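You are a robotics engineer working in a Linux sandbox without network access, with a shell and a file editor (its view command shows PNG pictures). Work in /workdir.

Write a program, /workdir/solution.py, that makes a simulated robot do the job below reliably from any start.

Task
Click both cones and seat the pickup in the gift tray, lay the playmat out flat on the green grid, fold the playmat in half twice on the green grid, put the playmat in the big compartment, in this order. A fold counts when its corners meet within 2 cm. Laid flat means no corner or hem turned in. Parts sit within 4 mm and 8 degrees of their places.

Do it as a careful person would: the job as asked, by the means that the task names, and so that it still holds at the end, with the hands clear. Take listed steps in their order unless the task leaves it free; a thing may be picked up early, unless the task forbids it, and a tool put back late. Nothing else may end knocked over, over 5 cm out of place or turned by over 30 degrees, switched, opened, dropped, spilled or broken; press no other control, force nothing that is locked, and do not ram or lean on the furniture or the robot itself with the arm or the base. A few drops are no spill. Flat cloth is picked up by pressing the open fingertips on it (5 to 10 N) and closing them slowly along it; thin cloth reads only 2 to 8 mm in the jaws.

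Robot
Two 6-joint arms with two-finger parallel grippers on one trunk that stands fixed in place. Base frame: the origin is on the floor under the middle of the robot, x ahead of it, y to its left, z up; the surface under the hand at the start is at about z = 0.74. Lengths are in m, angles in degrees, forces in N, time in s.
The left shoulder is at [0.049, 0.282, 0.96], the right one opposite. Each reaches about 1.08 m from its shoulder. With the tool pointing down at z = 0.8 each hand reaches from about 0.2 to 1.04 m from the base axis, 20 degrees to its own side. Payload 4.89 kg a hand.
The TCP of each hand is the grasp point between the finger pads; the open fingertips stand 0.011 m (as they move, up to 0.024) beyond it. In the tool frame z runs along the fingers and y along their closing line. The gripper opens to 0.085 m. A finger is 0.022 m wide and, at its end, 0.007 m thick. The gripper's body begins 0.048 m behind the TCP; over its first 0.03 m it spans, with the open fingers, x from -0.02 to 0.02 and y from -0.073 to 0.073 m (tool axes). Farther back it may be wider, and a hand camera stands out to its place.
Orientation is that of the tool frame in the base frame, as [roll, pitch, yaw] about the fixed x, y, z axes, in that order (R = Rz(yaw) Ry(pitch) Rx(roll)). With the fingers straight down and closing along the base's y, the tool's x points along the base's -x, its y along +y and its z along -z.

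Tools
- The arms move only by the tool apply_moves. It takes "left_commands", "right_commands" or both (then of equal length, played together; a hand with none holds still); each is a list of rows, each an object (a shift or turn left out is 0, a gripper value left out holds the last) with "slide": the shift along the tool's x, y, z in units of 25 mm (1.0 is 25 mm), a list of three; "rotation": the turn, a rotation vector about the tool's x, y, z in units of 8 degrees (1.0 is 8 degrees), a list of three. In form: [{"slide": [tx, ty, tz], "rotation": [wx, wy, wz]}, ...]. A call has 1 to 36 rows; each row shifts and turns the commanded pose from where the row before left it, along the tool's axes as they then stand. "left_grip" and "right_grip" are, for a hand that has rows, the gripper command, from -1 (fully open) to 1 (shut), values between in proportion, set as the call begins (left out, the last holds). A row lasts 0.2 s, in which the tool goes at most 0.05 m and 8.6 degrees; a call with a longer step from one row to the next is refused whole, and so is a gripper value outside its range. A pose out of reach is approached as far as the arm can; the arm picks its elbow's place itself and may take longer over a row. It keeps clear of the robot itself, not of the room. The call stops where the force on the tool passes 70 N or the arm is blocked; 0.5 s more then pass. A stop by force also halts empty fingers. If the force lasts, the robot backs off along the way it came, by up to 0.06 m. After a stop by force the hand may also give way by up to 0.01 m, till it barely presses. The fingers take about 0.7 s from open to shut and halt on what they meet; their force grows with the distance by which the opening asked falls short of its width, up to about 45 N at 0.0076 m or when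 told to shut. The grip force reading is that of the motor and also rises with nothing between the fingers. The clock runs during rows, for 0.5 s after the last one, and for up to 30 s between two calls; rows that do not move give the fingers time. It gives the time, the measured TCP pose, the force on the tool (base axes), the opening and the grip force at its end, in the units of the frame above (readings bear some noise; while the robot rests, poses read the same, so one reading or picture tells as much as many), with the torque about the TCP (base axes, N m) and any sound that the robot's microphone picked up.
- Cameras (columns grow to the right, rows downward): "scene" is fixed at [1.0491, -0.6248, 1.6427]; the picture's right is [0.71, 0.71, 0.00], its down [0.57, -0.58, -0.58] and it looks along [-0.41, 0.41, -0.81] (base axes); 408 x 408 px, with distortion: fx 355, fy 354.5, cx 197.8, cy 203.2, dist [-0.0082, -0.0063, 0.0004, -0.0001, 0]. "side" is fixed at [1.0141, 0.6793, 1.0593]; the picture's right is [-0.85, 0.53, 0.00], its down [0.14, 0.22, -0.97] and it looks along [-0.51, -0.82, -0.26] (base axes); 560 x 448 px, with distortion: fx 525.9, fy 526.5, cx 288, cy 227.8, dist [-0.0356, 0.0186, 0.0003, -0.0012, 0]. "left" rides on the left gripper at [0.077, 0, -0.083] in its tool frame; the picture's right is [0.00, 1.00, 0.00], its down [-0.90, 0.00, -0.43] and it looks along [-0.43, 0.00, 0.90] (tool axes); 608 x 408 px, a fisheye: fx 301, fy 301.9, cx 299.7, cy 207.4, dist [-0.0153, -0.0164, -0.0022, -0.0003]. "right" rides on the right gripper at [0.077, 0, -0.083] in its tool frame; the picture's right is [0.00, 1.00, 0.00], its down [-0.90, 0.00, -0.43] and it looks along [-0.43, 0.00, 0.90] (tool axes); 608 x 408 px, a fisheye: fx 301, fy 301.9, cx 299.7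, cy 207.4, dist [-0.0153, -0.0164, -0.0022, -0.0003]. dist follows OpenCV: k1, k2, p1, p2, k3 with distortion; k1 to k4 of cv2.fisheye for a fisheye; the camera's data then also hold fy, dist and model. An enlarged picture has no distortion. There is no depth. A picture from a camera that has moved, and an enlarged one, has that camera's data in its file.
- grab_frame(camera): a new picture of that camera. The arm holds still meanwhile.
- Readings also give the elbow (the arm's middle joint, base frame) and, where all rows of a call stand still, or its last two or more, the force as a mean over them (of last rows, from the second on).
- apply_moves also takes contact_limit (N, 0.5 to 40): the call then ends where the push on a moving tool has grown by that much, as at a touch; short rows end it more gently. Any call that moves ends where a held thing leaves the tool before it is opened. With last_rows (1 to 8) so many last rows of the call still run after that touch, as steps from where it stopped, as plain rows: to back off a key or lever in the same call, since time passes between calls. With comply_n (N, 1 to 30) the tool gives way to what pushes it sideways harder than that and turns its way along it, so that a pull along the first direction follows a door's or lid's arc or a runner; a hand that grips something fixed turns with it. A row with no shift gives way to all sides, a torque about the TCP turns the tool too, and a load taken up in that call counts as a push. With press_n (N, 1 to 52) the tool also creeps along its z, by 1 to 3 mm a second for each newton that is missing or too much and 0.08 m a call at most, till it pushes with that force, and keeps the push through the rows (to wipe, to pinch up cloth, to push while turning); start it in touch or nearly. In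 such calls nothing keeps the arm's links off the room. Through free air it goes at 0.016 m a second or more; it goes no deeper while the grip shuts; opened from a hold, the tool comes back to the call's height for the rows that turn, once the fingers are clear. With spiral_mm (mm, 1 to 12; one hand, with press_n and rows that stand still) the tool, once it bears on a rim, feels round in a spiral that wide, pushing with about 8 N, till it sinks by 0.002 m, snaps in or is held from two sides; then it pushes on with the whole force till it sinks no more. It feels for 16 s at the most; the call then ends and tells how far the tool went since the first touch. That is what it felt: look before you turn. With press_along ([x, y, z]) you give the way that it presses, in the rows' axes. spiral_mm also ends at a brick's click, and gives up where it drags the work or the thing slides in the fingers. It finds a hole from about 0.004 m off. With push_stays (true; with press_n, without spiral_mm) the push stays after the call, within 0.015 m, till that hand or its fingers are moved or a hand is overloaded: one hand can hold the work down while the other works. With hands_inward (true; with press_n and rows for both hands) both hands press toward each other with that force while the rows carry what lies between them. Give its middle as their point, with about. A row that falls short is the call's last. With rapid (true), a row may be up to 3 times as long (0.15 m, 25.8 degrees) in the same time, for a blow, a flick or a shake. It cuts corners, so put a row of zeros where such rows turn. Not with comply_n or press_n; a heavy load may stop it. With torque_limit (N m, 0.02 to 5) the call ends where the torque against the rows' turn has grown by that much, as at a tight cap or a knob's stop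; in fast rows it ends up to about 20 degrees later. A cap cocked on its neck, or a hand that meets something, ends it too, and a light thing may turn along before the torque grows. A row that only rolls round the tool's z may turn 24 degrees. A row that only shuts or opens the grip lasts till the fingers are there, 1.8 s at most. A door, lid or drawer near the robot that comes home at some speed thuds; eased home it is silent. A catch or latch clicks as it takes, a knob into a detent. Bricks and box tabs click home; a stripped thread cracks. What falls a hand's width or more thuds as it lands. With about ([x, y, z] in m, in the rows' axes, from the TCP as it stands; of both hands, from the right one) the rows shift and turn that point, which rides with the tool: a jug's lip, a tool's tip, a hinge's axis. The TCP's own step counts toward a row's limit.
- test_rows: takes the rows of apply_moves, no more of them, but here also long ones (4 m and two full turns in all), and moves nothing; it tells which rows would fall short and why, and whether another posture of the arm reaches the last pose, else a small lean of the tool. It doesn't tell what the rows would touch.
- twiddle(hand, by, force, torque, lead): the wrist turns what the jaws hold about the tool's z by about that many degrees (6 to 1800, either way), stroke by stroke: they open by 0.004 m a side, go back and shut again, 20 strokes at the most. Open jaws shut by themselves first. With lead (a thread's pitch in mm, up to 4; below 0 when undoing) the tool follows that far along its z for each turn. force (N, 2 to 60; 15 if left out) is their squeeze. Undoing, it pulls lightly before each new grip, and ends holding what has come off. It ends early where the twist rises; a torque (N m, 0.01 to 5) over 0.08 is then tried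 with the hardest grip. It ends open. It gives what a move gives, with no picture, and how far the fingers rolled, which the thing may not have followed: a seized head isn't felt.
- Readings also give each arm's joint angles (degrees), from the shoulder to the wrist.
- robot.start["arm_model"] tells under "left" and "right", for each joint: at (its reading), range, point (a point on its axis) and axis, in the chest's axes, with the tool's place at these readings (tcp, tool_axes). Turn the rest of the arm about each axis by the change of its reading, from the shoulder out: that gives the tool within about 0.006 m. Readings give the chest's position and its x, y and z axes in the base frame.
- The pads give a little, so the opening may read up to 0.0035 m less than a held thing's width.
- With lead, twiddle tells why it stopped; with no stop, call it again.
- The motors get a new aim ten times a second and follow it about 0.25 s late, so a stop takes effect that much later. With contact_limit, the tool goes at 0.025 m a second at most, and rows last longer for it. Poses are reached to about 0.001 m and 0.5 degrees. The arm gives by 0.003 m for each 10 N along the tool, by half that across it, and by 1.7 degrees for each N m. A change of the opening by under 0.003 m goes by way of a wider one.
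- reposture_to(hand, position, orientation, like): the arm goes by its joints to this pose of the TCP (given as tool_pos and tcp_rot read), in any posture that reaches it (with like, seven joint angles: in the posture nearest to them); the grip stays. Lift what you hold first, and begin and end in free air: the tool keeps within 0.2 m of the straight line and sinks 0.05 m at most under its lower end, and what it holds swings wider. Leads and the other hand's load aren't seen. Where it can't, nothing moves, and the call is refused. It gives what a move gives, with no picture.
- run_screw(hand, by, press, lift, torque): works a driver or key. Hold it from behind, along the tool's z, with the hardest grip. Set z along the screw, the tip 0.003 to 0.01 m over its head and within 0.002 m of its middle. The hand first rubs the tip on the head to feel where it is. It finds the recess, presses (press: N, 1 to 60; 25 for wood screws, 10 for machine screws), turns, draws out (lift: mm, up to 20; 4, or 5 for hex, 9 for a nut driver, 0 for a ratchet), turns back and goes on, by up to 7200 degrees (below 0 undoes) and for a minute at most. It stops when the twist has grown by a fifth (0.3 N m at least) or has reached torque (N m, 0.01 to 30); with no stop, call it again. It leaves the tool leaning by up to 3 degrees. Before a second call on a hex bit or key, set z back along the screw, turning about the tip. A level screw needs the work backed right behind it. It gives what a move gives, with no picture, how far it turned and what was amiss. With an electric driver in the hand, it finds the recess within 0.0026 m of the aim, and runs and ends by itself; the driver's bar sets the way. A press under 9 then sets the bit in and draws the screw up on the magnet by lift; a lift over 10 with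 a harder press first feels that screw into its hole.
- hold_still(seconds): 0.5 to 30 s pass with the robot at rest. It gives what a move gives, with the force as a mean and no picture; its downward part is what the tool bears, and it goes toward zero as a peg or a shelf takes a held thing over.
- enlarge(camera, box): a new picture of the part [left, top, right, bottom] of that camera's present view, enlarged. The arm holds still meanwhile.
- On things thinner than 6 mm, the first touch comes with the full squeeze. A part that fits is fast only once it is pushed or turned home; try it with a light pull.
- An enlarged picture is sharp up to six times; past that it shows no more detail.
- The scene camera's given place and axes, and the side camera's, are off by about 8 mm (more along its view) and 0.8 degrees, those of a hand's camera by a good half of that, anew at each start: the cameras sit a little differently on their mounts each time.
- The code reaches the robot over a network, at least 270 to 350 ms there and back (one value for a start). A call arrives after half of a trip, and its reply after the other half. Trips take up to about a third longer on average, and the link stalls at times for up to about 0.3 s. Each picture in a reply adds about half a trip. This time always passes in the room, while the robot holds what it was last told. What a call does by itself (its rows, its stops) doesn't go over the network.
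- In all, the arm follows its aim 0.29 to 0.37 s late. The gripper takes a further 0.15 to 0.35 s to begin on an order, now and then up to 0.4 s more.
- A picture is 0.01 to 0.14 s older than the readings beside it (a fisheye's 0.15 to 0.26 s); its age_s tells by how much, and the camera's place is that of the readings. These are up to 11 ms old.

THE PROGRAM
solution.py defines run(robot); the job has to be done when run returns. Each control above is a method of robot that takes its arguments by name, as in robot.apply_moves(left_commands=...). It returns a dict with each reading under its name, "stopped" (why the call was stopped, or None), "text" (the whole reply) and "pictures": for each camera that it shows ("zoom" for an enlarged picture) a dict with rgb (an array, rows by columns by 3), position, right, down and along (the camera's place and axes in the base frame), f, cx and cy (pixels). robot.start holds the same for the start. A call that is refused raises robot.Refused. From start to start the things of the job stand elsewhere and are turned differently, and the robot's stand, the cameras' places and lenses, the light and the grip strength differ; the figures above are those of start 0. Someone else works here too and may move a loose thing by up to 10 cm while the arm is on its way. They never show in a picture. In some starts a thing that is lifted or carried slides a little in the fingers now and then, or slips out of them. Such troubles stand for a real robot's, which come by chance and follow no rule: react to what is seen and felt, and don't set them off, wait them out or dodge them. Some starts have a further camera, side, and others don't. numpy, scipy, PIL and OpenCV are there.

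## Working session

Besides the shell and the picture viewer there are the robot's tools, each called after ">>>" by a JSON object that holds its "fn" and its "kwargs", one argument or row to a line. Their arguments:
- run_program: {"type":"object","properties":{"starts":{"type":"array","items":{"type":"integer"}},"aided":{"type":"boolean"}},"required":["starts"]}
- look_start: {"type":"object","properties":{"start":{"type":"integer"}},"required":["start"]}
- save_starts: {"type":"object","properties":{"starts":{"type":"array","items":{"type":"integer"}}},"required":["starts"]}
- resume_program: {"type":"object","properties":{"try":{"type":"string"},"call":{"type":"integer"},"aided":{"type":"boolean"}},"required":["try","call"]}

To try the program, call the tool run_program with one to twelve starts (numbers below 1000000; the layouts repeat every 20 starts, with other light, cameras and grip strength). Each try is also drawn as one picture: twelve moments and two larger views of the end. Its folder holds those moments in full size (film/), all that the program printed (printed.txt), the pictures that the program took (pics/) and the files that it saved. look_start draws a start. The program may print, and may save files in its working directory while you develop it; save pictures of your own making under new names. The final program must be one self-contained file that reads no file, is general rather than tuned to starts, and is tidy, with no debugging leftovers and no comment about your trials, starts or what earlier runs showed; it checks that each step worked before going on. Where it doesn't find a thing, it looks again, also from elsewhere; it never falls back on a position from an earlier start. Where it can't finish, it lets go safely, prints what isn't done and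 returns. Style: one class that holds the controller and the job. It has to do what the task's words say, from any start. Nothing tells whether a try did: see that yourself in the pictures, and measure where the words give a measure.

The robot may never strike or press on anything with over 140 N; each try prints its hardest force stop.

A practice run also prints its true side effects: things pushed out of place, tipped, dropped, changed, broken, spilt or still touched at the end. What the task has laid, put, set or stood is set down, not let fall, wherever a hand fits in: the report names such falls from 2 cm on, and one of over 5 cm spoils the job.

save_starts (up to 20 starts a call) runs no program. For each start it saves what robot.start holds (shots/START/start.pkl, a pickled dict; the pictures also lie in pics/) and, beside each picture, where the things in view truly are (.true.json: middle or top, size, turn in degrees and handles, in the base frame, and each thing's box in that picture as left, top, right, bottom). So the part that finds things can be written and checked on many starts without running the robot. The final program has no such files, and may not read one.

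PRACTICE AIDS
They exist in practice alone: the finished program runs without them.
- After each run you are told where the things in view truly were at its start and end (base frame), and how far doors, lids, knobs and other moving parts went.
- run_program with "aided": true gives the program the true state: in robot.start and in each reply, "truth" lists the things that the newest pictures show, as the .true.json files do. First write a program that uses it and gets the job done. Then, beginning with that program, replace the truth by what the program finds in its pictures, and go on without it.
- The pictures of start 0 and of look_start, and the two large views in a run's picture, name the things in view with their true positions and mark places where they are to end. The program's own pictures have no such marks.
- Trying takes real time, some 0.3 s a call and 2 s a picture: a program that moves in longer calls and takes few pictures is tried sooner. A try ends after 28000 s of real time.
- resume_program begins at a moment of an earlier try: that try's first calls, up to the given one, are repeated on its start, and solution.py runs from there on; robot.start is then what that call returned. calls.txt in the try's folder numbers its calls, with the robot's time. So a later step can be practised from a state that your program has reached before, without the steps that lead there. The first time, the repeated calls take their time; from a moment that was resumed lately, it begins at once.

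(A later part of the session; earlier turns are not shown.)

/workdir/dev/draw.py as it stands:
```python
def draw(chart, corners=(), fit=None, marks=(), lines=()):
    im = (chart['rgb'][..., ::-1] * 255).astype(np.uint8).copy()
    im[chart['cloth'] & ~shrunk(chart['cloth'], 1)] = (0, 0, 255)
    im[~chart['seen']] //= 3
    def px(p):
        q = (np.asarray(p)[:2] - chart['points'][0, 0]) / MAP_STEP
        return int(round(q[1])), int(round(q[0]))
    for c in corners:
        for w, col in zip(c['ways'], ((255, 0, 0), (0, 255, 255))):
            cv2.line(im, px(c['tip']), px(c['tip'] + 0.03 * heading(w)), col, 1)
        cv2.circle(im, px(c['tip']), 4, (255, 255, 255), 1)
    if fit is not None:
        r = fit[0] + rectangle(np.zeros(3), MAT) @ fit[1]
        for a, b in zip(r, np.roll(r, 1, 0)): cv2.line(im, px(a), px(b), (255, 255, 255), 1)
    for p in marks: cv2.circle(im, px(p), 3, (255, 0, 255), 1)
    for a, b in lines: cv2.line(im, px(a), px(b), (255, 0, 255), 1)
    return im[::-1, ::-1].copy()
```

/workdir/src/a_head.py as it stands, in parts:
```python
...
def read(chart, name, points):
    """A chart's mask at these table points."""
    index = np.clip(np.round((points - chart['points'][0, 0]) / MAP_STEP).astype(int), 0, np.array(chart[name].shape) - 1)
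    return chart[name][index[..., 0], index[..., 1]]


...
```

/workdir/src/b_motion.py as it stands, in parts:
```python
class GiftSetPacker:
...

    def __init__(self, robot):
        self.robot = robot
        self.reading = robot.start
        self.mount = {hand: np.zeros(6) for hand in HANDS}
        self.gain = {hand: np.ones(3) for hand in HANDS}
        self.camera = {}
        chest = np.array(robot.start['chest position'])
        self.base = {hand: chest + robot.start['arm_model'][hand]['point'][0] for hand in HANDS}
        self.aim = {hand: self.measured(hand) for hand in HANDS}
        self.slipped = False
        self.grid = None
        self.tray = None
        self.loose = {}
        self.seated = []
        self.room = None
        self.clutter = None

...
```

```bash
cd /workdir; sed -n '/PROBLEM/,$p' runs/049_start21/log.txt | cut -c1-200 | head -50; grep -h "Not done" runs/049_*/log.txt
```

```text
231.8 PROBLEM Traceback (most recent call last):
  File "solution.py", line 2010, in do_job
    steps[0][1]()
    ~~~~~~~~~~~^^
  File "solution.py", line 1979, in pack_mat
    doubled = self.fold_once()
  File "solution.py", line 1766, in fold_once
    plan = self.take_middle()
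  File "solution.py", line 1750, in take_middle
    plan = self.plan_fold(self.lay_flat(), shifts)
                          ~~~~~~~~~~~~~^^
  File "solution.py", line 1680, in lay_flat
    require(self.lays < 10, 'the playmat could not be laid flat')
            ^^^^^^^^^
AttributeError: 'GiftSetPacker' object has no attribute 'lays'

Not done: folding and stowing the playmat, the last check of the parts ('GiftSetPacker' object has no attribute 'lays').
238.0 call 125 pic 44 end TRUE [[761, 97, 1], [632, -112, 2], [672, -141, 1], [904, -163, 1]] 0.62
wall 575 Wed Dec 23 01:52:36 2026
Not done: folding and stowing the playmat, the last check of the parts ('GiftSetPacker' object has no attribute 'lays').
Not done: folding and stowing the playmat, the last check of the parts ('GiftSetPacker' object has no attribute 'lays').
Not done: folding and stowing the playmat, the last check of the parts ('GiftSetPacker' object has no attribute 'lays').
Not done: folding and stowing the playmat, the last check of the parts ('GiftSetPacker' object has no attribute 'lays').
Not done: folding and stowing the playmat, the last check of the parts ('GiftSetPacker' object has no attribute 'lays').
Not done: folding and stowing the playmat, the last check of the parts ('GiftSetPacker' object has no attribute 'lays').
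Not done: folding and stowing the playmat, the last check of the parts ('GiftSetPacker' object has no attribute 'lays').
Not done: folding and stowing the playmat, the last check of the parts ('GiftSetPacker' object has no attribute 'lays').
Not done: folding and stowing the playmat, the last check of the parts ('GiftSetPacker' object has no attribute 'lays').
Not done: folding and stowing the playmat, the last check of the parts ('GiftSetPacker' object has no attribute 'lays').
Not done: folding and stowing the playmat, the last check of the parts ('GiftSetPacker' object has no attribute 'lays').
Not done: folding and stowing the playmat, the last check of the parts ('GiftSetPacker' object has no attribute 'lays').
```

```bash
cd /workdir; grep -n "self.clutter = None" src/*.py; grep -n "self.lays" src/*.py; wc -l src/*.py; cat dev/build.sh; cat dev/e42.py
```

```text
src/b_motion.py:19:        self.clutter = None
src/f_mat.py:353:                if self.lies_open(chart) and (self.lays >= 4 or abs(wrap(self.box_of(chart)[0][2] + 45)) < 80):
src/f_mat.py:363:            require(self.lays < 10, 'the playmat could not be laid flat')
src/f_mat.py:364:            done, self.lays = [], self.lays + 1
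   342 src/a_head.py
   248 src/b_motion.py
   214 src/c_survey.py
   388 src/d_parts.py
   125 src/e_matview.py
   620 src/f_mat.py
    80 src/g_job.py
     4 src/z_run.py
  2021 total
#!/bin/bash
cd /workdir; cat src/[a-y]_*.py dev/tail.py dev/draw.py "$@" > solution.py; python3 -m py_compile solution.py
@logged
def run(robot):
    global CAMS
    CAMS = list(robot.start['pictures'])
    CAM0.update(robot.start['pictures'])
    j = GiftSetPacker(robot)
    j.do_job()
    j.travel({'right': j.within_reach('right', pose(j.in_tray((0, 0.02)) - [0.05, 0], TABLE + 0.26))}, settle=1, grips={'right': OPEN})
    pic = j.zoom('right', at_height(j.in_tray((0, 0.02)), TABLE), 0.19)
    cv2.imwrite('x_99_end.png', (pic['rgb'][..., ::-1] * 255).astype(np.uint8))
    truth(j, 'end')
```

```bash
cd /workdir; sed -i 's/^        self.clutter = None$/        self.clutter = None\n        self.lays = 0/' src/b_motion.py; cat src/b_motion.py src/g_job.py; python3 - <<'E'
import re,glob
s=''.join(open(f).read() for f in sorted(glob.glob('src/*.py')))
used=set(re.findall(r'self\.(\w+)',s))
defs=set(re.findall(r'def (\w+)',s))
init=s[s.index('def __init__'):]
init=init[:init.index('\n    def ',10)]
ini=set(re.findall(r'self\.(\w+)',init))
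print(sorted(used-defs-ini))
E
```

```text
class GiftSetPacker:
    """The controller of both arms and their cameras, and the job that they do."""

    def __init__(self, robot):
        self.robot = robot
        self.reading = robot.start
        self.mount = {hand: np.zeros(6) for hand in HANDS}
        self.gain = {hand: np.ones(3) for hand in HANDS}
        self.camera = {}
        chest = np.array(robot.start['chest position'])
        self.base = {hand: chest + robot.start['arm_model'][hand]['point'][0] for hand in HANDS}
        self.aim = {hand: self.measured(hand) for hand in HANDS}
        self.slipped = False
        self.grid = None
        self.tray = None
        self.loose = {}
        self.seated = []
        self.room = None
        self.clutter = None
        self.lays = 0

    # ------------------------------------------------------------------ arms

    def measured(self, hand):
        turn = Rotation.from_euler('xyz', self.reading[hand + '_tcp_rot'], degrees=True)
        now = pose_of(self.reading[hand + '_tool_pos'], turn)
        now[3] = self.easiest_yaw(hand, now) + wrap(now[3] - self.easiest_yaw(hand, now))
        return now

    def width(self, hand):
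        return self.reading[hand + '_gripper_width']

    def wrist(self, hand, p):
        """Where the wrist's middle joint is at this pose, and the level direction of the arm's plane."""
        fingers = attitude(p).apply([0, 0, 1])
        flange = p[:3] - 0.242 * fingers
        span = flange - self.base[hand]
        ahead = np.append(heading(bearing(span) + SIDE[hand] * math.degrees(math.asin(min(0.134 / norm(span[:2]), 1)))), 0)
        link = np.cross(fingers, [-ahead[1], ahead[0], 0])
        return flange - 0.1 * link / norm(link), ahead

    def slack(self, hand, p):
        """How much farther the arm could stretch at this pose (below 0: out of reach)."""
        joint, ahead = self.wrist(hand, p)
        span = joint - self.base[hand]
        return 0.812 - math.hypot(span @ ahead, span[2])

    def easiest_yaw(self, hand, p):
        return bearing(p[:2] - self.base[hand][:2]) + 10 * SIDE[hand]

    def can_turn(self, hand, p):
        return abs(p[3] - self.easiest_yaw(hand, p)) < 160

    def eased(self, hand, p):
        """The pose with the fingers leaning, about their tips, away from the arm's base as far as the reach needs."""
        for lean in range(0, 41, 2):
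            eased = leaning(p, bearing(p[:2] - self.base[hand][:2]), lean)
            if self.slack(hand, eased) > 0.012:
                break
        return eased

    def within_reach(self, hand, p):
        """The pose drawn toward the arm's base as far as the reach needs."""
        p = p.copy()
        while self.slack(hand, p) < 0.01:
            p[:2] += 0.02 * (self.base[hand][:2] - p[:2])
        return p

    def clearance(self, poses):
        """The gap between the two hands and wrists at these poses (hand -> pose)."""
        balls = []
        for hand, p in poses.items():
            middles, radii = gripper_balls(p)
            joint, ahead = self.wrist(hand, p)
            outward = SIDE[hand] * np.array([-ahead[1], ahead[0], 0])
            links = [(joint + middles[-2]) / 2, joint - 0.02 * outward, joint + 0.04 * outward, joint + 0.1 * outward]
            balls.append((np.vstack([middles, links]), np.append(radii, [0.043] * 4)))
        (a, r), (b, s) = balls
        return (norm(a[:, None] - b) - r[:, None] - s).min()

    def margin(self, steps):
        """The least room, in reach and between the hands, over a list of poses (hand -> pose); below 0 they can't be taken."""
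        room = [self.slack(hand, p) if self.can_turn(hand, p) else -1 for step in steps for hand, p in step.items()]
        return min(room + [self.clearance(step) for step in steps if len(step) == 2])

    def rows(self, hand, path):
        """The rows that take a hand from its present aim through these poses."""
        return [{'slide': (attitude(a).inv().apply(b[:3] - a[:3]) / 0.025).tolist(),
                 'rotation': ((attitude(a).inv() * attitude(b)).as_rotvec(degrees=True) / 8).round(9).tolist()}
                for a, b in zip([self.aim[hand], *path], path)]

    def reachable(self, steps):
        """Whether the arms can go through a list of poses (hand -> pose) without meeting the robot itself."""
        commands = {hand + '_commands': self.rows(hand, [step[hand] for step in steps]) for hand in steps[0]}
        return self.margin(steps) > 0 and 'fall short' not in self.robot.test_rows(**commands)['text']

    def send(self, paths, grips=None, **options):
        """Plays one call: paths holds for each hand the poses at which its rows end."""
        for hand, path in paths.items():
            options[hand + '_commands'] = self.rows(hand, path)
            if grips and hand in grips:
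                options[hand + '_grip'] = float(np.clip(1 - 2 * grips[hand] / OPEN, -1, 1))
        self.reading = self.robot.apply_moves(**options)
        arrived = not self.reading['stopped']
        self.slipped = not arrived and 'left the tool' in self.reading['stopped']
        if self.slipped:
            self.log('SLIP', self.reading['stopped'])
            self.reading = dict(self.robot.hold_still(seconds=0.8), stopped=self.reading['stopped'])
        for hand, path in paths.items():
            now = self.measured(hand)
            lost = self.reading['stopped'] or 'press_n' in options or norm(now[:3] - path[-1][:3]) > 0.025
            self.aim[hand] = now if lost else path[-1]
            arrived = arrived and not lost
            if lost and not self.reading['stopped'] and 'press_n' not in options: self.say('SHORT %s' % path[-1].round(3), hand)
        return arrived

    def move(self, routes, speed=0.22, grips=None, settle=0, **options):
        """Takes the hands together through their waypoints (routes: hand -> poses); tells whether they got there."""
        paths = {hand: [] for hand in routes}
        here = {hand: self.aim[hand] for hand in routes}
        for leg in zip(*routes.values()):
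            goal = dict(zip(routes, leg))
            change = [goal[hand] - here[hand] for hand in routes]
            count = max(math.ceil(max(norm(d[:3]) / (0.2 * speed), (abs(d[3]) + norm(d[4:])) / 8.4, 1e-6)) for d in change)
            for hand in routes:
                paths[hand] += list(np.linspace(here[hand], goal[hand], count + 1)[1:])
            here = goal
        paths = {hand: path + path[-1:] * settle for hand, path in paths.items()}
        for first in range(0, len(next(iter(paths.values()))), 36):
            if not self.send({hand: path[first:first + 36] for hand, path in paths.items()}, grips, **options):
                return False
            grips = None
        if settle >= 2:
            self.aim.update({hand: self.measured(hand) for hand in routes})
        return True

    def follow(self, steps, **options):
        """Takes the hands through a list of poses (hand -> pose)."""
        return self.move({hand: [step[hand] for step in steps] for hand in steps[0]}, **options)

    def go(self, hand, *route, grip=None, **options):
        return self.move({hand: route}, grips=None if grip is None else {hand: grip}, **options)

    def home_in(self, hand, goal):
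        """A short, exact move: goes on till the measured place is within half a millimetre of the goal."""
        for _ in range(3):
            self.go(hand, goal, speed=0.06, settle=2)
            if norm(self.measured(hand)[:2] - goal[:2]) < 0.0005:
                break

    def heard(self, sound):
        return any(line.startswith('heard') and sound in line for line in self.reading['text'].splitlines())

    def raised(self, hand, by):
        return self.aim[hand] + [0, 0, by, 0, 0, 0]

    def rest(self, hands, rows=1, grip=None, **options):
        grips = None if grip is None else dict.fromkeys(hands, grip)
        return self.send({hand: [self.aim[hand]] * rows for hand in hands}, grips, **options)

    def route(self, hand, goal, height=TRAVEL):
        """Waypoints to a goal: up to a safe height, across and down."""
        up, over = self.aim[hand].copy(), goal.copy()
        up[2], over[2] = max(up[2], height), max(over[2], height)
        return [up, over, goal]

    def travel(self, goals, height=TRAVEL, **options):
        """Takes hands over all things to their goals (hand -> pose); a lone hand first has the other make way."""
        if len(goals) == 1:
            self.make_way(*next(iter(goals.items())))
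        for _ in range(3):
            if self.move({hand: self.route(hand, goal, height) for hand, goal in goals.items()}, **options) or self.slipped:
                return
        require(False, 'an arm could not get where it had to go')

    def parking(self, hand):
        return pose((0.42, 0.50 * SIDE[hand]), TABLE + 0.28)

    def make_way(self, hand, goal):
        other = 'left' if hand == 'right' else 'right'
        farthest = min(SIDE[hand] * goal[1], SIDE[hand] * self.aim[hand][1])
        if SIDE[hand] * self.aim[other][1] > farthest - 0.36:
            aside = self.parking(other)
            aside[1] = SIDE[other] * max(0.50, 0.38 - farthest)
            self.go(other, *self.route(other, aside))

    def feel_down(self, hand, depth, force=3.0, speed=0.02):
        """Lowers the hand by depth at the most; tells whether it touched something on the way."""
        self.go(hand, self.raised(hand, -depth), speed=speed, contact_limit=force)
        return bool(self.reading['stopped'])

    # --------------------------------------------------------------- cameras

    def mounted(self, pic, mount):
        """The picture with its camera's place corrected by a shift and turn in the camera's own axes."""
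        return dict(pic, position=pic['given_position'] + pic['given_axes'] @ mount[:3],
                    axes=pic['given_axes'] @ Rotation.from_rotvec(mount[3:]).as_matrix())

    def develop(self, hand, raw):
        rgb = np.clip(raw['rgb'] * (self.gain[hand] / 255), 0, 1).astype(np.float32)
        fisheye = raw.get('model') == 'fisheye'
        pic = {'hand': hand, 'rgb': rgb,
               'hsv': cv2.cvtColor(cv2.GaussianBlur(rgb, (0, 0), 0.7), cv2.COLOR_RGB2HSV),
               'given_position': np.array(raw['position'], float),
               'given_axes': Rotation.from_matrix(np.stack([raw['right'], raw['down'], raw['along']], 1)).as_matrix(),
               'focus': np.array([raw['f'], raw.get('fy', raw['f'])]), 'centre': np.array([raw['cx'], raw['cy']]),
               'dist': np.array(raw['dist']) if fisheye else None}
        pic = self.mounted(pic, self.mount[hand])
        pic['hidden'] = self.hidden(hand, pic)
        return pic

    def hidden(self, hand, pic):
        """The pixels in which the gripper, or the edge of the view, may hide something."""
        mask = np.ones(pic['rgb'].shape[:2], bool)
        mask[2:-2, 2:-2] = False
        if pic['dist'] is not None:
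            v, u = np.indices(mask.shape)
            mask[np.hypot(u - pic['centre'][0], v - pic['centre'][1]) > 0.96 * pic['focus'][0]] = True
        now = self.measured(hand)
        for piece in gripper_blocks(self.width(hand)):
            points = np.vstack([piece + (other - piece) * share for other in piece for share in (0, 0.25, 0.5)])
            mask |= silhouette(pic, now[:3] + attitude(now).apply(points))
        return grown(mask, 4)

    def look(self, hand):
        return self.develop(hand, self.robot.grab_frame(camera=hand)['pictures'][hand])

    def zoom(self, hand, point, radius):
        """An enlarged picture of what lies within radius of a point."""
        now, view = self.measured(hand), self.mounted(self.camera[hand], self.mount[hand])
        view.update(position=now[:3] + attitude(now).apply(view['position']), axes=attitude(now).as_matrix() @ view['axes'])
        half = float(np.clip(view['focus'][0] * radius / norm(point - view['position']), 40, 170))
        u, v = np.clip(project(view, point), half, view['size'] - half)
        reply = self.robot.enlarge(camera=hand, box=[int(u - half), int(v - half), int(u + half), int(v + half)])
        return self.develop(hand, reply['pictures']['zoom'])

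    def set_up_cameras(self):
        """Notes how each camera rides on its hand, and sets its colour gains so that the table top comes out grey."""
        table = at_height(lattice(np.array([0.75, 0, 0]), (0.5, 1.6), 0.005), TABLE)
        for hand in HANDS:
            pic = self.develop(hand, self.robot.start['pictures'][hand])
            rgb = sample(pic, pic['rgb'], table)[sample(pic, pic['hidden'], table) == 0]
            white = np.median(rgb[rgb.min(1) >= np.percentile(rgb.min(1), 75)], 0)
            self.gain[hand] = white.min() / white
            back = attitude(self.aim[hand]).inv()
            self.camera[hand] = {'given_position': back.apply(pic['given_position'] - self.aim[hand][:3]),
                                 'given_axes': back.as_matrix() @ pic['given_axes'], 'size': np.array(pic['rgb'].shape[1::-1]),
                                 **{key: pic[key] for key in ('focus', 'centre', 'dist')}}
        return [self.develop(hand, self.robot.start['pictures'][hand]) for hand in HANDS]

    # ------------------------------------------------------------ the gift tray

    def slide_tray(self, by):
        """Clamps a wall of the big compartment and slides the gift tray over the table."""
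        hand = 'right'
        walls = [((0, (TRAY[1] - TRAY_WALL) / 2), 0), *[((side * (TRAY[0] - TRAY_WALL) / 2, COMPARTMENT_Y), 90) for side in (1, -1)]]
        for _ in range(3):
            local, turn = min(walls, key=lambda wall: abs(wrap(self.tray[2] + wall[1], 180)) + 100 * self.in_tray(wall[0])[1])
            goal = pose(self.in_tray(local), TABLE + 0.018 + SHUT_TIP, wrap(self.tray[2] + turn, 180))
            self.hover(hand, goal, goal[3], TABLE + 0.085, 0.03)
            self.go(hand, goal, contact_limit=4, settle=1)
            if not self.reading['stopped']:
                self.rest([hand], grip=0)
                self.say('wall', hand)
                if self.holds([hand]):
                    before = self.measured(hand)
                    self.go(hand, before + np.r_[by, 0, 0, 0, 0], speed=0.1, settle=2)
                    self.say('slid', hand)
                    moved = (self.measured(hand) - before)[:2]
                    self.tray[:2] += moved
                    by = by - moved
                    if norm(by) < 0.01:
                        self.let_go(hand, 0.025)
                        return
            self.let_go(hand, 0.03)
            self.renew_tray(hand)
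        raise RuntimeError('the gift tray could not be slid')

    # ------------------------------------------------------------------ the job

    def pack_mat(self):
        """Lays the mat flat, folds it twice and stows it, starting over where that fails; the gift tray makes room meanwhile."""
        overlap = rectangle(self.tray, TRAY)[:, 1].max() - (self.grid[1] - GRID[1] / 2)
        aside = np.array([0, -overlap - 0.015]) if overlap > 0.015 else None
        if aside is not None:
            self.slide_tray(aside)
        try:
            self.note_clutter()
            self.fetch_mat()
            for _ in range(3):
                doubled = self.fold_once()
                quartered = doubled and self.fold_again(doubled)
                if quartered and self.stow(quartered):
                    return
                self.log('START OVER')
            raise RuntimeError('the playmat could not be folded and stowed')
        finally:
            self.free_hands()
            if aside is not None:
                self.slide_tray(-aside)

    def check_parts(self):
        """Looks whether the cones and the pickup are still in their places."""
        for kind, x in SLOTS:
            hand = self.nearer_hand(self.slot(x))
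            require(any(self.is_seated(hand, kind, x) for _ in range(2)), f'the {kind} is no longer seen in its place')

    def free_hands(self):
        """Sets down whatever a hand still holds."""
        for hand in HANDS:
            if self.width(hand) < 0.07 and self.reading[hand + '_grip_force'] > 3:
                self.feel_down(hand, max(self.aim[hand][2] - TABLE - SHUT_TIP - 0.003, 0))
                self.let_go(hand, min(self.width(hand) + 0.025, OPEN))

    def do_job(self):
        """Does the steps in their order, and leaves the hands empty and clear."""
        steps = [('clicking the cones and seating the pickup', self.pack_parts),
                 ('folding and stowing the playmat', self.pack_mat),
                 ('the last check of the parts', self.check_parts)]
        try:
            while steps:
                steps[0][1]()
                steps.pop(0)
            print('The gift set is packed.')
        except Exception as problem:
            self.log('PROBLEM', _tb.format_exc())
            print(f"Not done: {', '.join(name for name, _ in steps)} ({problem}).")
            self.free_hands()
        self.move({hand: self.route(hand, self.parking(hand)) for hand in HANDS}, grips=dict.fromkeys(HANDS, OPEN))
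['jaw_shots', 'log', 'mark', 'note', 'peek', 'say']
```

```bash
cd /workdir; cat src/e_matview.py; sed -n 1,330p src/f_mat.py
```

```text
    # ------------------------------------------------------ seeing the playmat

    def overview(self, pics, level):
        """A map of the grid and its surroundings, each spot from the nearest camera that sees it: points and masks."""
        points = lattice(np.r_[self.grid[:2], 0], GRID + 0.24, MAP_STEP)
        spots = at_height(points, level)
        blind = np.array([sample(pic, ~pic['hidden'], spots) < 1 for pic in pics])
        best = np.argmin(10 * blind + [norm(spots - pic['position']) for pic in pics], 0)
        rgb = np.take_along_axis(np.array([sample(pic, pic['rgb'], spots) for pic in pics]), best[None, ..., None], 0)[0]
        chart = {'points': points, 'rgb': rgb, 'hsv': cv2.cvtColor(cv2.GaussianBlur(rgb, (0, 0), 0.7), cv2.COLOR_RGB2HSV),
                 'seen': ~blind.all(0), 'grid': outside(self.grid, GRID, points) < -0.003}
        chart['bare'] = colour(chart, 'teal') | (~chart['grid'] & (chart['hsv'][..., 1] < 0.12) & (chart['hsv'][..., 2] > 0.62))
        return chart

    def chart(self, pics, level):
        """Such a map with the cloth, its rim, the width of its green border and its printed pond; None if it doesn't show."""
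        chart = self.overview(pics, level)
        lime = cleaned(colour(chart, 'lime') & chart['seen'], 1)
        new = chart['seen'] & ~chart['bare'] & ~self.clutter
        road = cleaned(new & colour(chart, 'road') & (chart['hsv'][..., 1] < 0.35) & (chart['hsv'][..., 2] > 0.3), 2)
        cloth = lime | cleaned(chart['grid'] & new, 3) | (road & grown(lime, 55))
        found = [patch for patch in patches(~cleaned(~cloth, 2), 1, 4000) if (patch & lime).sum() > 1500]
        if not found:
            return None
        cloth = ndimage.binary_fill_holes(found[0])
        border = ndimage.distance_transform_edt(~(shrunk(cloth, 3) & ~grown(lime, 3))) * MAP_STEP - 0.003
        ponds = patches(cleaned(cloth & colour(chart, 'pond'), 3), 2, 100)
        return dict(chart, cloth=cloth, lime=lime & cloth, rim=rim_of(chart, cloth), border=border,
                    pond=chart['points'][ponds[0]].mean(0) if ponds else None)

    def from_above(self):
        x, y = self.grid[:2]
        return self.sweep([(x - 0.06, y + 0.13, y - 0.13, TABLE + 0.33, 0)])

    def note_clutter(self):
        """Notes what stands on and round the empty grid, so that it is not taken for cloth later."""
        chart = self.overview(self.from_above(), TABLE + LAYER)
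        self.clutter = grown(cleaned(chart['seen'] & ~chart['bare'], 6), 4)

    def scan(self, layers=1):
        """Looks at the mat on the grid with both hands."""
        chart = self.chart(self.from_above(), TABLE + layers * LAYER)
        self.note('scan', chart, layers)
        return chart

    def mat_corners(self, chart):
        """The points of the cloth's outline, in the order of the rim.

        Each has its tip, its index on the rim, the rim's directions on and back, and how unlike a true corner it looks.
        """
        rim = chart['rim']
        hull = cv2.convexHull(rim.astype(np.float32))
        ahead, behind = np.roll(rim, -20, 0) - rim, np.roll(rim, 20, 0) - rim
        angles = np.degrees(np.arctan2(cross(ahead, behind), (ahead * behind).sum(1))) % 360
        corners = []
        for k in np.flatnonzero((angles == ndimage.minimum_filter1d(angles, 41, mode='wrap')) & (angles < 150)):
            hems = [rim[(k + sense * np.arange(12, 46)) % len(rim)] for sense in (1, -1)]
            ways = [bearing(hem[-10:].mean(0) - hem[:10].mean(0)) for hem in hems]
            span = (ways[1] - ways[0] + 30) % 360 - 30
            inside = rim[k] + np.array([[r * heading(ways[0] + share * span) for share in np.linspace(0.25, 0.75, 5)]
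                                        for r in np.linspace(0.008, 0.04, 9)])
            if span < 155 and cv2.pointPolygonTest(hull, tuple(rim[k]), True) < 0.008:
                flaws = [2 * (1 - read(chart, 'lime', inside).mean()), (0.045 - read(chart, 'border', rim[k])) / 0.04,
                         (abs(span - 85) - 25) / 40, min((angles[k] - span - 18) / 40, 0.5)]
                corners.append({'tip': rim[k], 'index': k, 'ways': ways, 'flaw': np.maximum(flaws, 0).sum()})
        return corners

    def mat_hems(self, chart):
        """Pairs of corners (side -> corner), each with how unlike the whole, straight hem far from the pond it looks."""
        rim, hems = chart['rim'], []
        for first, second in itertools.permutations(self.mat_corners(chart), 2):
            between = rim[(first['index'] + np.arange((second['index'] - first['index']) % len(rim))) % len(rim)]
            line = second['tip'] - first['tip']
            if 0.11 < norm(line) < MAT[0] + 0.03 and len(between) < 0.55 * len(rim):
                bulge = cross(between - first['tip'], line) / norm(line)
                by_pond = chart['pond'] is not None and cross(line, chart['pond'] - first['tip']) / norm(line) < 0.19
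                flaws = [(bulge.max() - 0.015) / 0.03, (-bulge.min() - 0.04) / 0.04, (0.2 - norm(line)) / 0.15,
                         2 * (0.85 - (read(chart, 'border', between) > 0.008).mean()), 0.3 * (norm(line) > MAT.mean()), 0.5 * by_pond]
                hems.append((first['flaw'] + second['flaw'] + np.maximum(flaws, 0).sum(), {-1: first, 1: second}))
        return hems

    def box_of(self, chart):
        """Middle, turn and size of the least rectangle round the cloth; its x points away from the pond, else along its length."""
        middle, size, yaw = cv2.minAreaRect(chart['points'][chart['cloth']].astype(np.float32))
        away = yaw + 90 * (size[0] < size[1]) if chart['pond'] is None else bearing(middle - chart['pond'])
        yaw = wrap(away + wrap(yaw - away, 90))
        return np.array([*middle, yaw]), np.ptp(turned(chart['rim'], -yaw), axis=0)

    def tips(self, chart, way):
        """The rim's points that stand out farthest ahead to the left (1) and ahead to the right (-1) of a direction."""
        return {side: chart['rim'][(chart['rim'] @ heading(way + 42 * side)).argmax()] for side in (1, -1)}

    def four_tips(self, chart):
        """The corners of the open mat, counter-clockwise as those of its rectangle."""
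        way = self.box_of(chart)[0][2]
        ahead, behind = self.tips(chart, way), self.tips(chart, way + 180)
        return np.array([behind[1], ahead[-1], ahead[1], behind[-1]])

    def ends_of(self, chart):
        """The corners of cloth that lies square to the robot: the near and the far ones, each by its side (1: left)."""
        return {-side: tip for side, tip in self.tips(chart, 180).items()}, self.tips(chart, 0)

    def shows(self, chart, area, leeway, corner, hem):
        """Whether this share of the mat shows, within leeway of its size, with so much green border at all corners and hems."""
        return (chart['cloth'].sum() * MAP_STEP ** 2 > area * MAT.prod() and np.abs(self.box_of(chart)[1] - FLAT).max() < leeway
                and read(chart, 'border', self.four_tips(chart)).min() > corner and read(chart, 'border', chart['rim']).min() > hem)

    def lies_open(self, chart):
        """Whether the mat lies face up as a whole, so that drawing its corners out will make it flat."""
        return self.shows(chart, 0.76, 0.06, 0.03, 0.003) or self.shows(chart, 0.87, 0.045, 0.03, -1)

    def lies_flat(self, chart):
        """Whether the mat lies on the grid at its full size, with no corner or hem turned in."""
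        return self.shows(chart, 0.92, 0.02, 0.047, 0.007) and outside(self.grid, GRID, chart['rim']).max() < 0.008

    def lies_folded(self, chart, size, border):
        """Whether the mat lies square at this size, and no layer sticks out at its near and far right corners beyond these borders."""
        if chart is None:
            return False
        near, far = self.ends_of(chart)
        sides = np.array([[norm(far[side] - near[side]), norm(end[1] - end[-1])] for side, end in ((1, near), (-1, far))])
        borders = read(chart, 'border', np.array([near[-1], far[-1]]))
        self.log('folded', sides.round(3).tolist(), borders.round(3), np.sort(self.box_of(chart)[1]).round(3))
        return np.abs(sides - size).max() < 0.0125 and (borders < border).all()

    # ---------------------------------------------------- handling the playmat
    #
    # Two hands share a hem: the direction way points outward from it, and grips gives for each hand its side
    # (1 is to the left of that direction) and its yaw from that direction.

    def fingertips(self, hand):
        now = self.measured(hand)
        return now[:3] + attitude(now).apply([0, 0, SHUT_TIP])

    def above(self, poses, gap):
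        """Poses that have the shut fingertips on the table, raised till the fingers' lowest edge is at this height."""
        return {hand: p + [0, 0, gap + 0.011 * math.sin(math.radians(norm(p[4:]))), 0, 0, 0] for hand, p in poses.items()}

    def descend(self, poses, gap, opening):
        """Brings the hands over such poses and down till the fingertips are at this height; tells whether they got there."""
        gap += tip_length(opening) - SHUT_TIP
        routes = {hand: self.route(hand, p, TABLE + 0.1) for hand, p in self.above(poses, gap + 0.029).items()}
        return (self.move(routes, grips=dict.fromkeys(poses, opening), speed=0.18, settle=2)
                and self.follow([self.above(poses, gap)], speed=0.06))

    def lift_off(self, hands, by=0.06, speed=0.12):
        self.move({hand: [self.raised(hand, by)] for hand in hands}, speed=speed)

    def pinch(self, goals, force=7, opening=PINCH, level=LAYER):
        """Presses the open fingertips on the cloth at these poses (hand -> pose) and shuts them; tells whether all hold it."""
        if not self.descend(goals, level + 0.001, opening):
            self.log('pinch blocked', self.reading['stopped'])
            return False
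        self.rest(goals, 2, press_n=force)
        self.rest(goals, grip=0.007, press_n=force)
        self.rest(goals, grip=0)
        self.lift_off(goals, 0.01, 0.05)
        for hand in goals: self.say('pinched', hand)
        return self.holds(goals)

    def holds(self, hands):
        return all(0.0012 < self.width(hand) < 0.025 for hand in hands)

    def release(self, hands, opening=PINCH):
        self.rest(hands, grip=opening)
        self.lift_off(hands, 0.07, 0.15)

    def carry(self, steps, speed, **options):
        """Takes cloth through these poses, and goes on after it has shifted in the jaws; tells whether it got there, still held."""
        for _ in range(3):
            arrived = self.follow(steps, speed=speed, **options)
            if arrived or not self.slipped or not self.holds(steps[0]):
                break
            steps = steps[np.argmin([sum(norm(p[:3] - self.aim[hand][:3]) for hand, p in step.items()) for step in steps]):]
        return arrived and self.holds(steps[0])

    def abreast(self, grips, middle, way, half, splay=0):
        """Poses with the fingertips on the table, on a line across a direction; with a splay the fingers point inward."""
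        return {hand: leaning(pose(middle + side * half * heading(way + 90), TABLE + SHUT_TIP, way + yaw), way - 90 * side, splay)
                for hand, (side, yaw) in grips.items()}

    def lifted(self, poses, height, way=0, shift=0, lean=0):
        """Such poses raised, shifted in a direction with the fingers pointing back by lean, and eased into reach."""
        return {hand: self.eased(hand, leaning(p + np.r_[shift * heading(way), height, 0, 0, 0], way + 180, lean))
                for hand, p in poses.items()}

    def swinging(self, grips, middles, ways, half, height, splay=0):
        """Poses that take hanging cloth from one place and direction to another."""
        count = 2 + int(abs(ways[1] - ways[0]) / 20)
        return [self.lifted(self.abreast(grips, middle, way, half, splay), height)
                for middle, way in zip(np.linspace(*middles, count), np.linspace(*ways, count))]

    def laying(self, ends, way, length, drag):
        """Poses along which cloth that hangs by this length lands foot first and is drawn out flat toward the poses ends."""
        return [self.lifted(ends, share * length, way, -run * (length + drag))
                for share, run in ((1.1, 1), (0.97, 0.92), (0.7, 0.55), (0.4, 0.23))]

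    def press(self, steps):
        """Brings the nearly shut fingertips down along these poses, presses the cloth flat and lifts them off."""
        self.follow(steps, speed=0.07, grips=dict.fromkeys(steps[0], 0.006))
        self.rest(steps[0], 2, press_n=5)
        self.lift_off(steps[0])

    def stroke_choices(self, strokes):
        """Pairs of poses in which the shut fingertips may begin and end two strokes, each (from, to)."""
        strokes = sorted(strokes, key=lambda stroke: -stroke[0][1])
        for splay, order in itertools.product((0, 10, 20, 30), (strokes, strokes[::-1])):
            if order[0][0][1] < order[1][0][1] - 0.06:
                continue
            choices = []
            for hand, stroke, other in zip(HANDS, order, order[::-1]):
                inward, easiest = bearing(other[0] - stroke[0]), self.easiest_yaw(hand, stroke[0])
                yaw = easiest + wrap(inward + 90 - easiest, 180)
                choices.append([[self.eased(hand, leaning(pose(xy, TABLE + SHUT_TIP, yaw + turn), inward, splay)) for xy in stroke]
                                for turn in (0, math.copysign(180, easiest - yaw))])
            for left, right in itertools.product(*choices):
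                steps = [{'left': a, 'right': b} for a, b in zip(left, right)]
                if self.margin(steps) > 0.008:
                    yield steps

    def rub(self, strokes, force, layers=1):
        """Presses the shut fingertips of both hands on the cloth and draws them along two strokes; tells whether they could."""
        choices = itertools.islice(self.stroke_choices(strokes), 16)
        steps = next((steps for steps in choices if self.reachable([self.above(steps[0], 0.03), *steps])), None)
        self.log('rub', np.round(strokes, 3).tolist(), steps and {hand: p[3:].round() for hand, p in steps[0].items()})
        if steps is None:
            return False
        down = self.descend(steps[0], layers * LAYER + 0.002, 0.003)
        if down:
            self.rest(HANDS, 2, press_n=force)
            self.move({hand: [self.aim[hand] + steps[1][hand] - steps[0][hand]] for hand in HANDS}, speed=0.04, press_n=force, settle=1)
            for hand in HANDS: self.say('rubbed', hand)
        self.lift_off(HANDS)
        return down

    def grip_choices(self, stops, half):
        """The ways for two hands to share a hem, their jaws closing across it, that the wrists can take through stops."""
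        for side, left, right in itertools.product((1, -1), *[range(-450, 451, 180)] * 2):
            grips = {'left': (side, left), 'right': (-side, right)}
            if all(self.can_turn(hand, pose(middle + s * half * heading(way + 90), 0, way + turn))
                   for middle, way in stops for hand, (s, turn) in grips.items()):
                yield grips

    def lay_down(self, way):
        """Lays whatever cloth hangs from the hands on the grid, drawn out in this direction, and lets go."""
        self.log('LAY DOWN', self.reading['stopped'], [self.width(hand) for hand in HANDS])
        holding = [hand for hand in HANDS if self.holds([hand])]
        height = max([self.aim[hand][2] - TABLE - SHUT_TIP for hand in holding], default=0)
        if height > 0.03:
            for hand in set(HANDS) - set(holding):
                self.go(hand, *self.route(hand, self.parking(hand)), grip=PINCH)
            middle = np.mean([self.aim[hand][:2] for hand in holding], 0)
            shift = self.grid[:2] + (-0.02, -0.03) + min(height / 2, 0.15) * heading(way) - middle
            ends = {hand: pose(self.aim[hand][:2] + shift, TABLE + SHUT_TIP, self.aim[hand][3]) for hand in holding}
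            self.carry(self.laying(ends, way, height / 1.1, 0) + [self.lifted(ends, 0.012)], 0.15)
        self.release(HANDS)

    # -------------------------------------- getting the playmat onto the grid

    def spot_heap(self, pics):
        """Middle and turn of the heaped mat, and whether all of it was in view; None if it doesn't show."""
        points = lattice(np.array([0.75, 0, 0]), (0.9, 1.6), 0.003)
        spots = at_height(points, TABLE + 0.022)
        sightings = []
        for pic in pics:
            green = colour(pic, 'lime') & (pic['hsv'][..., 1] > 0.25) & ~pic['hidden']
            for patch in patches(cleaned(sample(pic, green, spots) > 0.5, 1), 16, 400)[:1]:
                middle, _, yaw = cv2.minAreaRect(points[patch].astype(np.float32))
                whole = not (sample(pic, ~pic['hidden'], spots) < 1)[grown(patch, 2)].any()
                sightings.append((patch.sum(), np.array([*middle, wrap(yaw, 90)]), whole))
        return max(sightings, key=lambda sighting: sighting[0])[1:] if sightings else None

    def nearer_hand(self, xy):
        return min(HANDS, key=lambda hand: norm(xy[:2] - self.base[hand][:2]))

    def find_heap(self):
        """Looks for the heaped mat and then at it from straight above; gives its middle and turn."""
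        seen = self.search(self.spot_heap)
        for height in (0.24, 0.3, 0.34):
            require(seen, 'the playmat was not found')
            hand = self.nearer_hand(seen[0])
            self.travel({hand: self.within_reach(hand, pose(seen[0][:2] - [0.02, 0], TABLE + height))}, settle=1, grips={hand: OPEN})
            seen = self.spot_heap([self.look(hand)]) or self.search(self.spot_heap)
            if seen and seen[1]:
                break
        require(seen, 'the playmat was not found')
        self.log('heap', seen)
        return seen[0]

    def fetch_mat(self):
        """Takes the heaped mat by a fold on the side that faces the grid, and draws it onto the grid."""
        for _ in range(3):
            heap, hand = self.find_heap() - [0, 0, 3], 'left'
            at, yaw = heap[:2] + turned((0, -0.066), heap[2]), heap[2] + 90
            self.travel({hand: self.eased(hand, pose(at, TABLE + 0.09, yaw))}, TABLE + 0.09, grips={hand: 0.05}, settle=1)
            self.go(hand, self.eased(hand, pose(at, TABLE + 0.045, yaw)), speed=0.1)
            self.rest([hand], grip=0.001)
            self.say('heap', hand)
            if self.holds([hand]):
                self.tow(hand, heap[2] - 90)
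                return
            self.release([hand])

    def tow(self, hand, way):
        """Draws the mat that one hand holds over the grid toward the robot, so that its far end trails out open."""
        x, y = self.grid[:2] - (0, 0.04)
        at, yaw, turn = self.aim[hand][:2], self.aim[hand][3], wrap(180 - way)
        stops = [(at, 0.06, 0), (at + 0.08 * heading(way), 0.08, 0), ((x + 0.14, y + 0.07), 0.08, 0.3), ((x + 0.04, y + 0.01), 0.08, 0.65),
                 ((x - 0.07, y), 0.068, 0.95), ((x - 0.16, y), 0.04, 1), ((x - 0.175, y), 0.02, 1)]
        self.carry([{hand: self.eased(hand, pose(xy, TABLE + SHUT_TIP + height, yaw + share * turn))} for xy, height, share in stops], 0.15)
        self.say('towed', hand)
        self.release([hand], 0.06)

    def retrieve(self):
        """Pinches the mat wherever it lies, lifts it and lays it on the grid."""
        at = self.find_heap()[:2]
        hand = self.nearer_hand(at)
        goal = {hand: self.eased(hand, pose(at, TABLE + SHUT_TIP))}
        self.make_way(hand, goal[hand])
        if self.pinch(goal, level=0.03):
            self.carry([{hand: self.within_reach(hand, self.raised(hand, 0.3))}], 0.15)
        self.lay_down(180)

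    # ------------------------------------------------ laying the playmat flat

    def bed(self, way):
        """Where the middle of the open mat is to lie when its length runs in this direction."""
        return self.grid[:2] + ((-0.025, -0.035) if abs(wrap(way, 180)) < 45 else (-0.035, -0.04))

    def table_edge(self):
        return self.grid[0] - GRID[0] / 2 - GRID_MARGIN

    def unrolling(self, grips, way, half, length):
        """Poses that lay the hanging mat out in this direction; away from the robot, it is drawn up over the table's edge."""
        last = self.bed(way + 90 * (length < MAT.mean())) + (length / 2 - PINCH_DEPTH - HEM_PULL) * heading(way)
        ends, hang = self.abreast(grips, last, way, half, 14 * (half < 0.085)), length - PINCH_DEPTH - 0.01
        steps = self.laying(ends, way, hang, 0.03)
        if abs(wrap(way)) < 10:
            steps[:3] = [self.lifted(ends, hang + rise, way, self.table_edge() - last[0] + run)
                         for rise, run in ((0.04, -0.065), (-0.13, -0.065), (-0.12, 0.03), (-0.1, 0.13), (-0.14, 0.23))]
        return steps + [self.lifted(ends, height, way, 0, lean) for height, lean in ((0.032, -25), (0.008, -25), (0.004, 0))]

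    def plan_spread(self, chart):
        """The best way to take the mat near two corners of one hem and lay it out; None if there is none."""
        choices = []
        for flaw, pair in self.mat_hems(chart):
            way = bearing(pair[1]['tip'] - pair[-1]['tip']) - 90
            outs, points = {}, {}
            for side, corner in pair.items():
                outs[side] = way + np.clip(wrap(corner['ways'][side > 0] + 90 * side - way), -35, 35)
                slant = np.clip(side * wrap(corner['ways'][side < 0] - outs[side] - 180), -10, 25)
                inset = PINCH_INSET + PINCH_DEPTH * math.tan(math.radians(slant))
                points[side] = corner['tip'] - PINCH_DEPTH * heading(outs[side]) - side * inset * heading(outs[side] + 90)
            choices += [(flaw + abs(turn) / 200 + 0.8 * (abs(wrap(way + turn)) > 45), pair, points, outs, way, way + turn)
                        for turn in wrap(np.array([0, 90, -90, 180]) - way) if abs(turn) < 125]
        for flaw, pair, points, outs, way, final in sorted(choices, key=lambda choice: choice[0])[:16]:
            plans = list(self.spread_choices(points, outs, way, final))
            if plans:
                self.log('spread plan', round(flaw, 2), round(way), round(final), min(plan[0] for plan in plans), {side: p.round(3) for side, p in points.items()})
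                return dict(min(plans, key=lambda plan: plan[0])[1], pair=pair)
        return None

    def spread_choices(self, points, outs, way, final):
        """Ranked ways to pinch a hem at two points, across the directions outs, and turn it from one direction to another."""
        middle, half = (points[1] + points[-1]) / 2, min(norm(points[1] - points[-1]) / 2, 0.11)
        start, splay, apart = self.bed(final) - (MAT[0] / 2 + 0.03) * heading(final), 12 * (half < 0.1), max(half, 0.06)
        for grips in self.grip_choices([(middle, way), (start, final), (start + MAT[0] * heading(final), final)], 0.12):
            goals = {hand: leaning(pose(points[side], TABLE + SHUT_TIP, outs[side] + yaw), outs[side] - 90 * side, splay)
                     for hand, (side, yaw) in grips.items()}
            if min(self.margin([{hand: p}]) for hand, p in goals.items()) < 0:
                continue
            cramped = self.clearance(goals) < 0.005
            leant = leaning(goals['left'], bearing(goals['right'][:2] - goals['left'][:2]), 30) + [0, 0, 0.014, 0, 0, 0]
            lift = [self.lifted(self.abreast(grips, middle - back * heading(way), way, apart, splay), height)
                    for back, height in ((0.01, 0.08), (0.06, 0.24))]
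            lift += self.swinging(grips, (middle - 0.1 * heading(way), start), (way, final), apart, HANG, splay)[1:]
            margin = self.margin(lift + self.unrolling(grips, final, 0.12, MAT[0]) + [dict(goals, left=leant)] * int(cramped))
            if margin > 0:
                yield ((cramped, -round(min(margin, 0.011), 3), sum(abs(p[3]) for p in goals.values())),
                       {'goals': goals, 'leant': leant if cramped else None, 'grips': grips, 'lift': lift, 'start': start, 'way': final})

    def open_hem(self, pair, inset):
        """Draws two corners apart, pressing this far from their tips, so that the pleats in the hem between them come out."""
        line = pair[1]['tip'] - pair[-1]['tip']
        along, short = line / norm(line), MAT[1] + 0.008 - norm(line)
        aside = np.clip((self.bed(0) - (pair[1]['tip'] + pair[-1]['tip']) / 2) @ along, -short / 2, short / 2)
        strokes = []
        for side, corner in pair.items():
            at = corner['tip'] + inset * heading(corner['ways'][0] + wrap(corner['ways'][1] - corner['ways'][0]) / 2)
            strokes.append((at, at + (aside + side * short / 2) * along + 0.012 * turned(along, -90)))
        return self.rub(strokes, 4)

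    def spread(self, plan):
        """Takes the mat near two corners, lets it hang, draws the hem taut and lays the mat out."""
        goals, grips, way = plan['goals'], plan['grips'], plan['way']
        if plan['leant'] is None:
            held = self.pinch(goals)
        else:
            self.make_way('left', goals['left'])
            held = self.pinch({'left': goals['left']}) and self.go('left', plan['leant'], speed=0.08) and self.pinch({'right': goals['right']})
        if not (held and self.carry(plan['lift'], 0.18, settle=2)):
            return self.lay_down(way)
        self.follow([self.lifted(self.abreast(grips, plan['start'], way, 0.165), HANG)], contact_limit=2.5)
        half = norm(self.fingertips('left') - self.fingertips('right')) / 2 - 0.002
        self.log('stretched', round(half, 3))
        steps = self.unrolling(grips, way, half, MAT[0] if half < MAT.mean() / 2 - PINCH_INSET else MAT[1])
        if not (self.holds(HANDS) and self.carry(steps[:2], 0.15, settle=2) and self.carry(steps[2:-2], 0.15, settle=2) and self.carry(steps[-2:], 0.06)):
            return self.lay_down(way)
        self.rest(HANDS, 2, press_n=5)
        for opening in (0.025, PINCH + 0.008):
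            self.rest(HANDS, grip=opening, press_n=5)
        pulls = {hand: HEM_PULL * heading(way) + 0.004 * side * heading(way + 90) for hand, (side, _) in grips.items()}
        self.move({hand: [self.aim[hand] + np.r_[pulls[hand], 0, 0, 0, 0]] for hand in HANDS}, speed=0.06, press_n=4)
        return self.lift_off(HANDS, 0.07)

    def tauten(self, chart):
        """Draws the ends of a hem, or of a diagonal, apart if they lie too near each other; tells whether it did."""
        tips, ideal = self.four_tips(chart), rectangle(np.zeros(3), MAT)
        short, first, second = max((norm(ideal[a] - ideal[b]) - norm(tips[a] - tips[b]) - 0.006 * (b - a == 2), a, b)
                                   for a, b in itertools.combinations(range(4), 2))
        skew = norm(tips[0] - tips[2]) - norm(tips[1] - tips[3])
        self.log('tauten', round(short, 3), first, second, round(skew, 3))
        if short < 0.017:
            if abs(skew) < 0.009:
                return False
            first, second = (1, 3) if skew > 0 else (0, 2)
        middle = tips.mean(0)
        ideal = middle + turned(ideal * 1.01, bearing([(ideal * (tips - middle)).sum(), cross(ideal, tips - middle).sum()]))
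        strokes = []
        for k, other in ((first, second), (second, first)):
            along, inward = (tips[k] - tips[other]) / norm(tips[k] - tips[other]), (middle - tips[k]) / norm(middle - tips[k])
            at = tips[k] + 0.028 * inward
            strokes.append((at, at + (max((ideal[k] - tips[k]) @ along, 0) + 0.003) * along))
        return self.rub(strokes, 3)

    def smooth(self, chart):
        """Brushes corners that stand up outward and presses them down; tells whether there were any."""
        tips = self.four_tips(chart)
        blunt = tips[read(chart, 'border', tips) < 0.053]
        for tip in blunt:
            out, options = bearing(tip - tips.mean(0)), []
            for hand, yaw in itertools.product(HANDS, wrap(out + 90, 180) + np.array([0, -180, 180])):
                steps = [self.lifted({hand: pose(tip, TABLE + SHUT_TIP, yaw)}, height, out, shift)
                         for shift, height in ((-0.042, 0.04), (-0.042, 0.01), (-0.015, 0.0055), (0.004, 0.003))]
                options.append(((self.margin(steps) < 0, norm(steps[-1][hand][4:]), norm(tip - self.base[hand][:2]) + abs(yaw) / 1000), steps))
            steps = min(options, key=lambda option: option[0])[1]
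            self.log('smooth', tip.round(3))
            self.travel(steps[0], TABLE + 0.1, grips=dict.fromkeys(steps[0], 0.006))
            self.press(steps[1:])
        return len(blunt) > 0

    def draw_onto_grid(self, chart):
        """Slides the open mat by its leading corners if it reaches beyond the grid; tells whether it did."""
        if outside(self.grid, GRID, chart['rim']).max() < 0.002:
```

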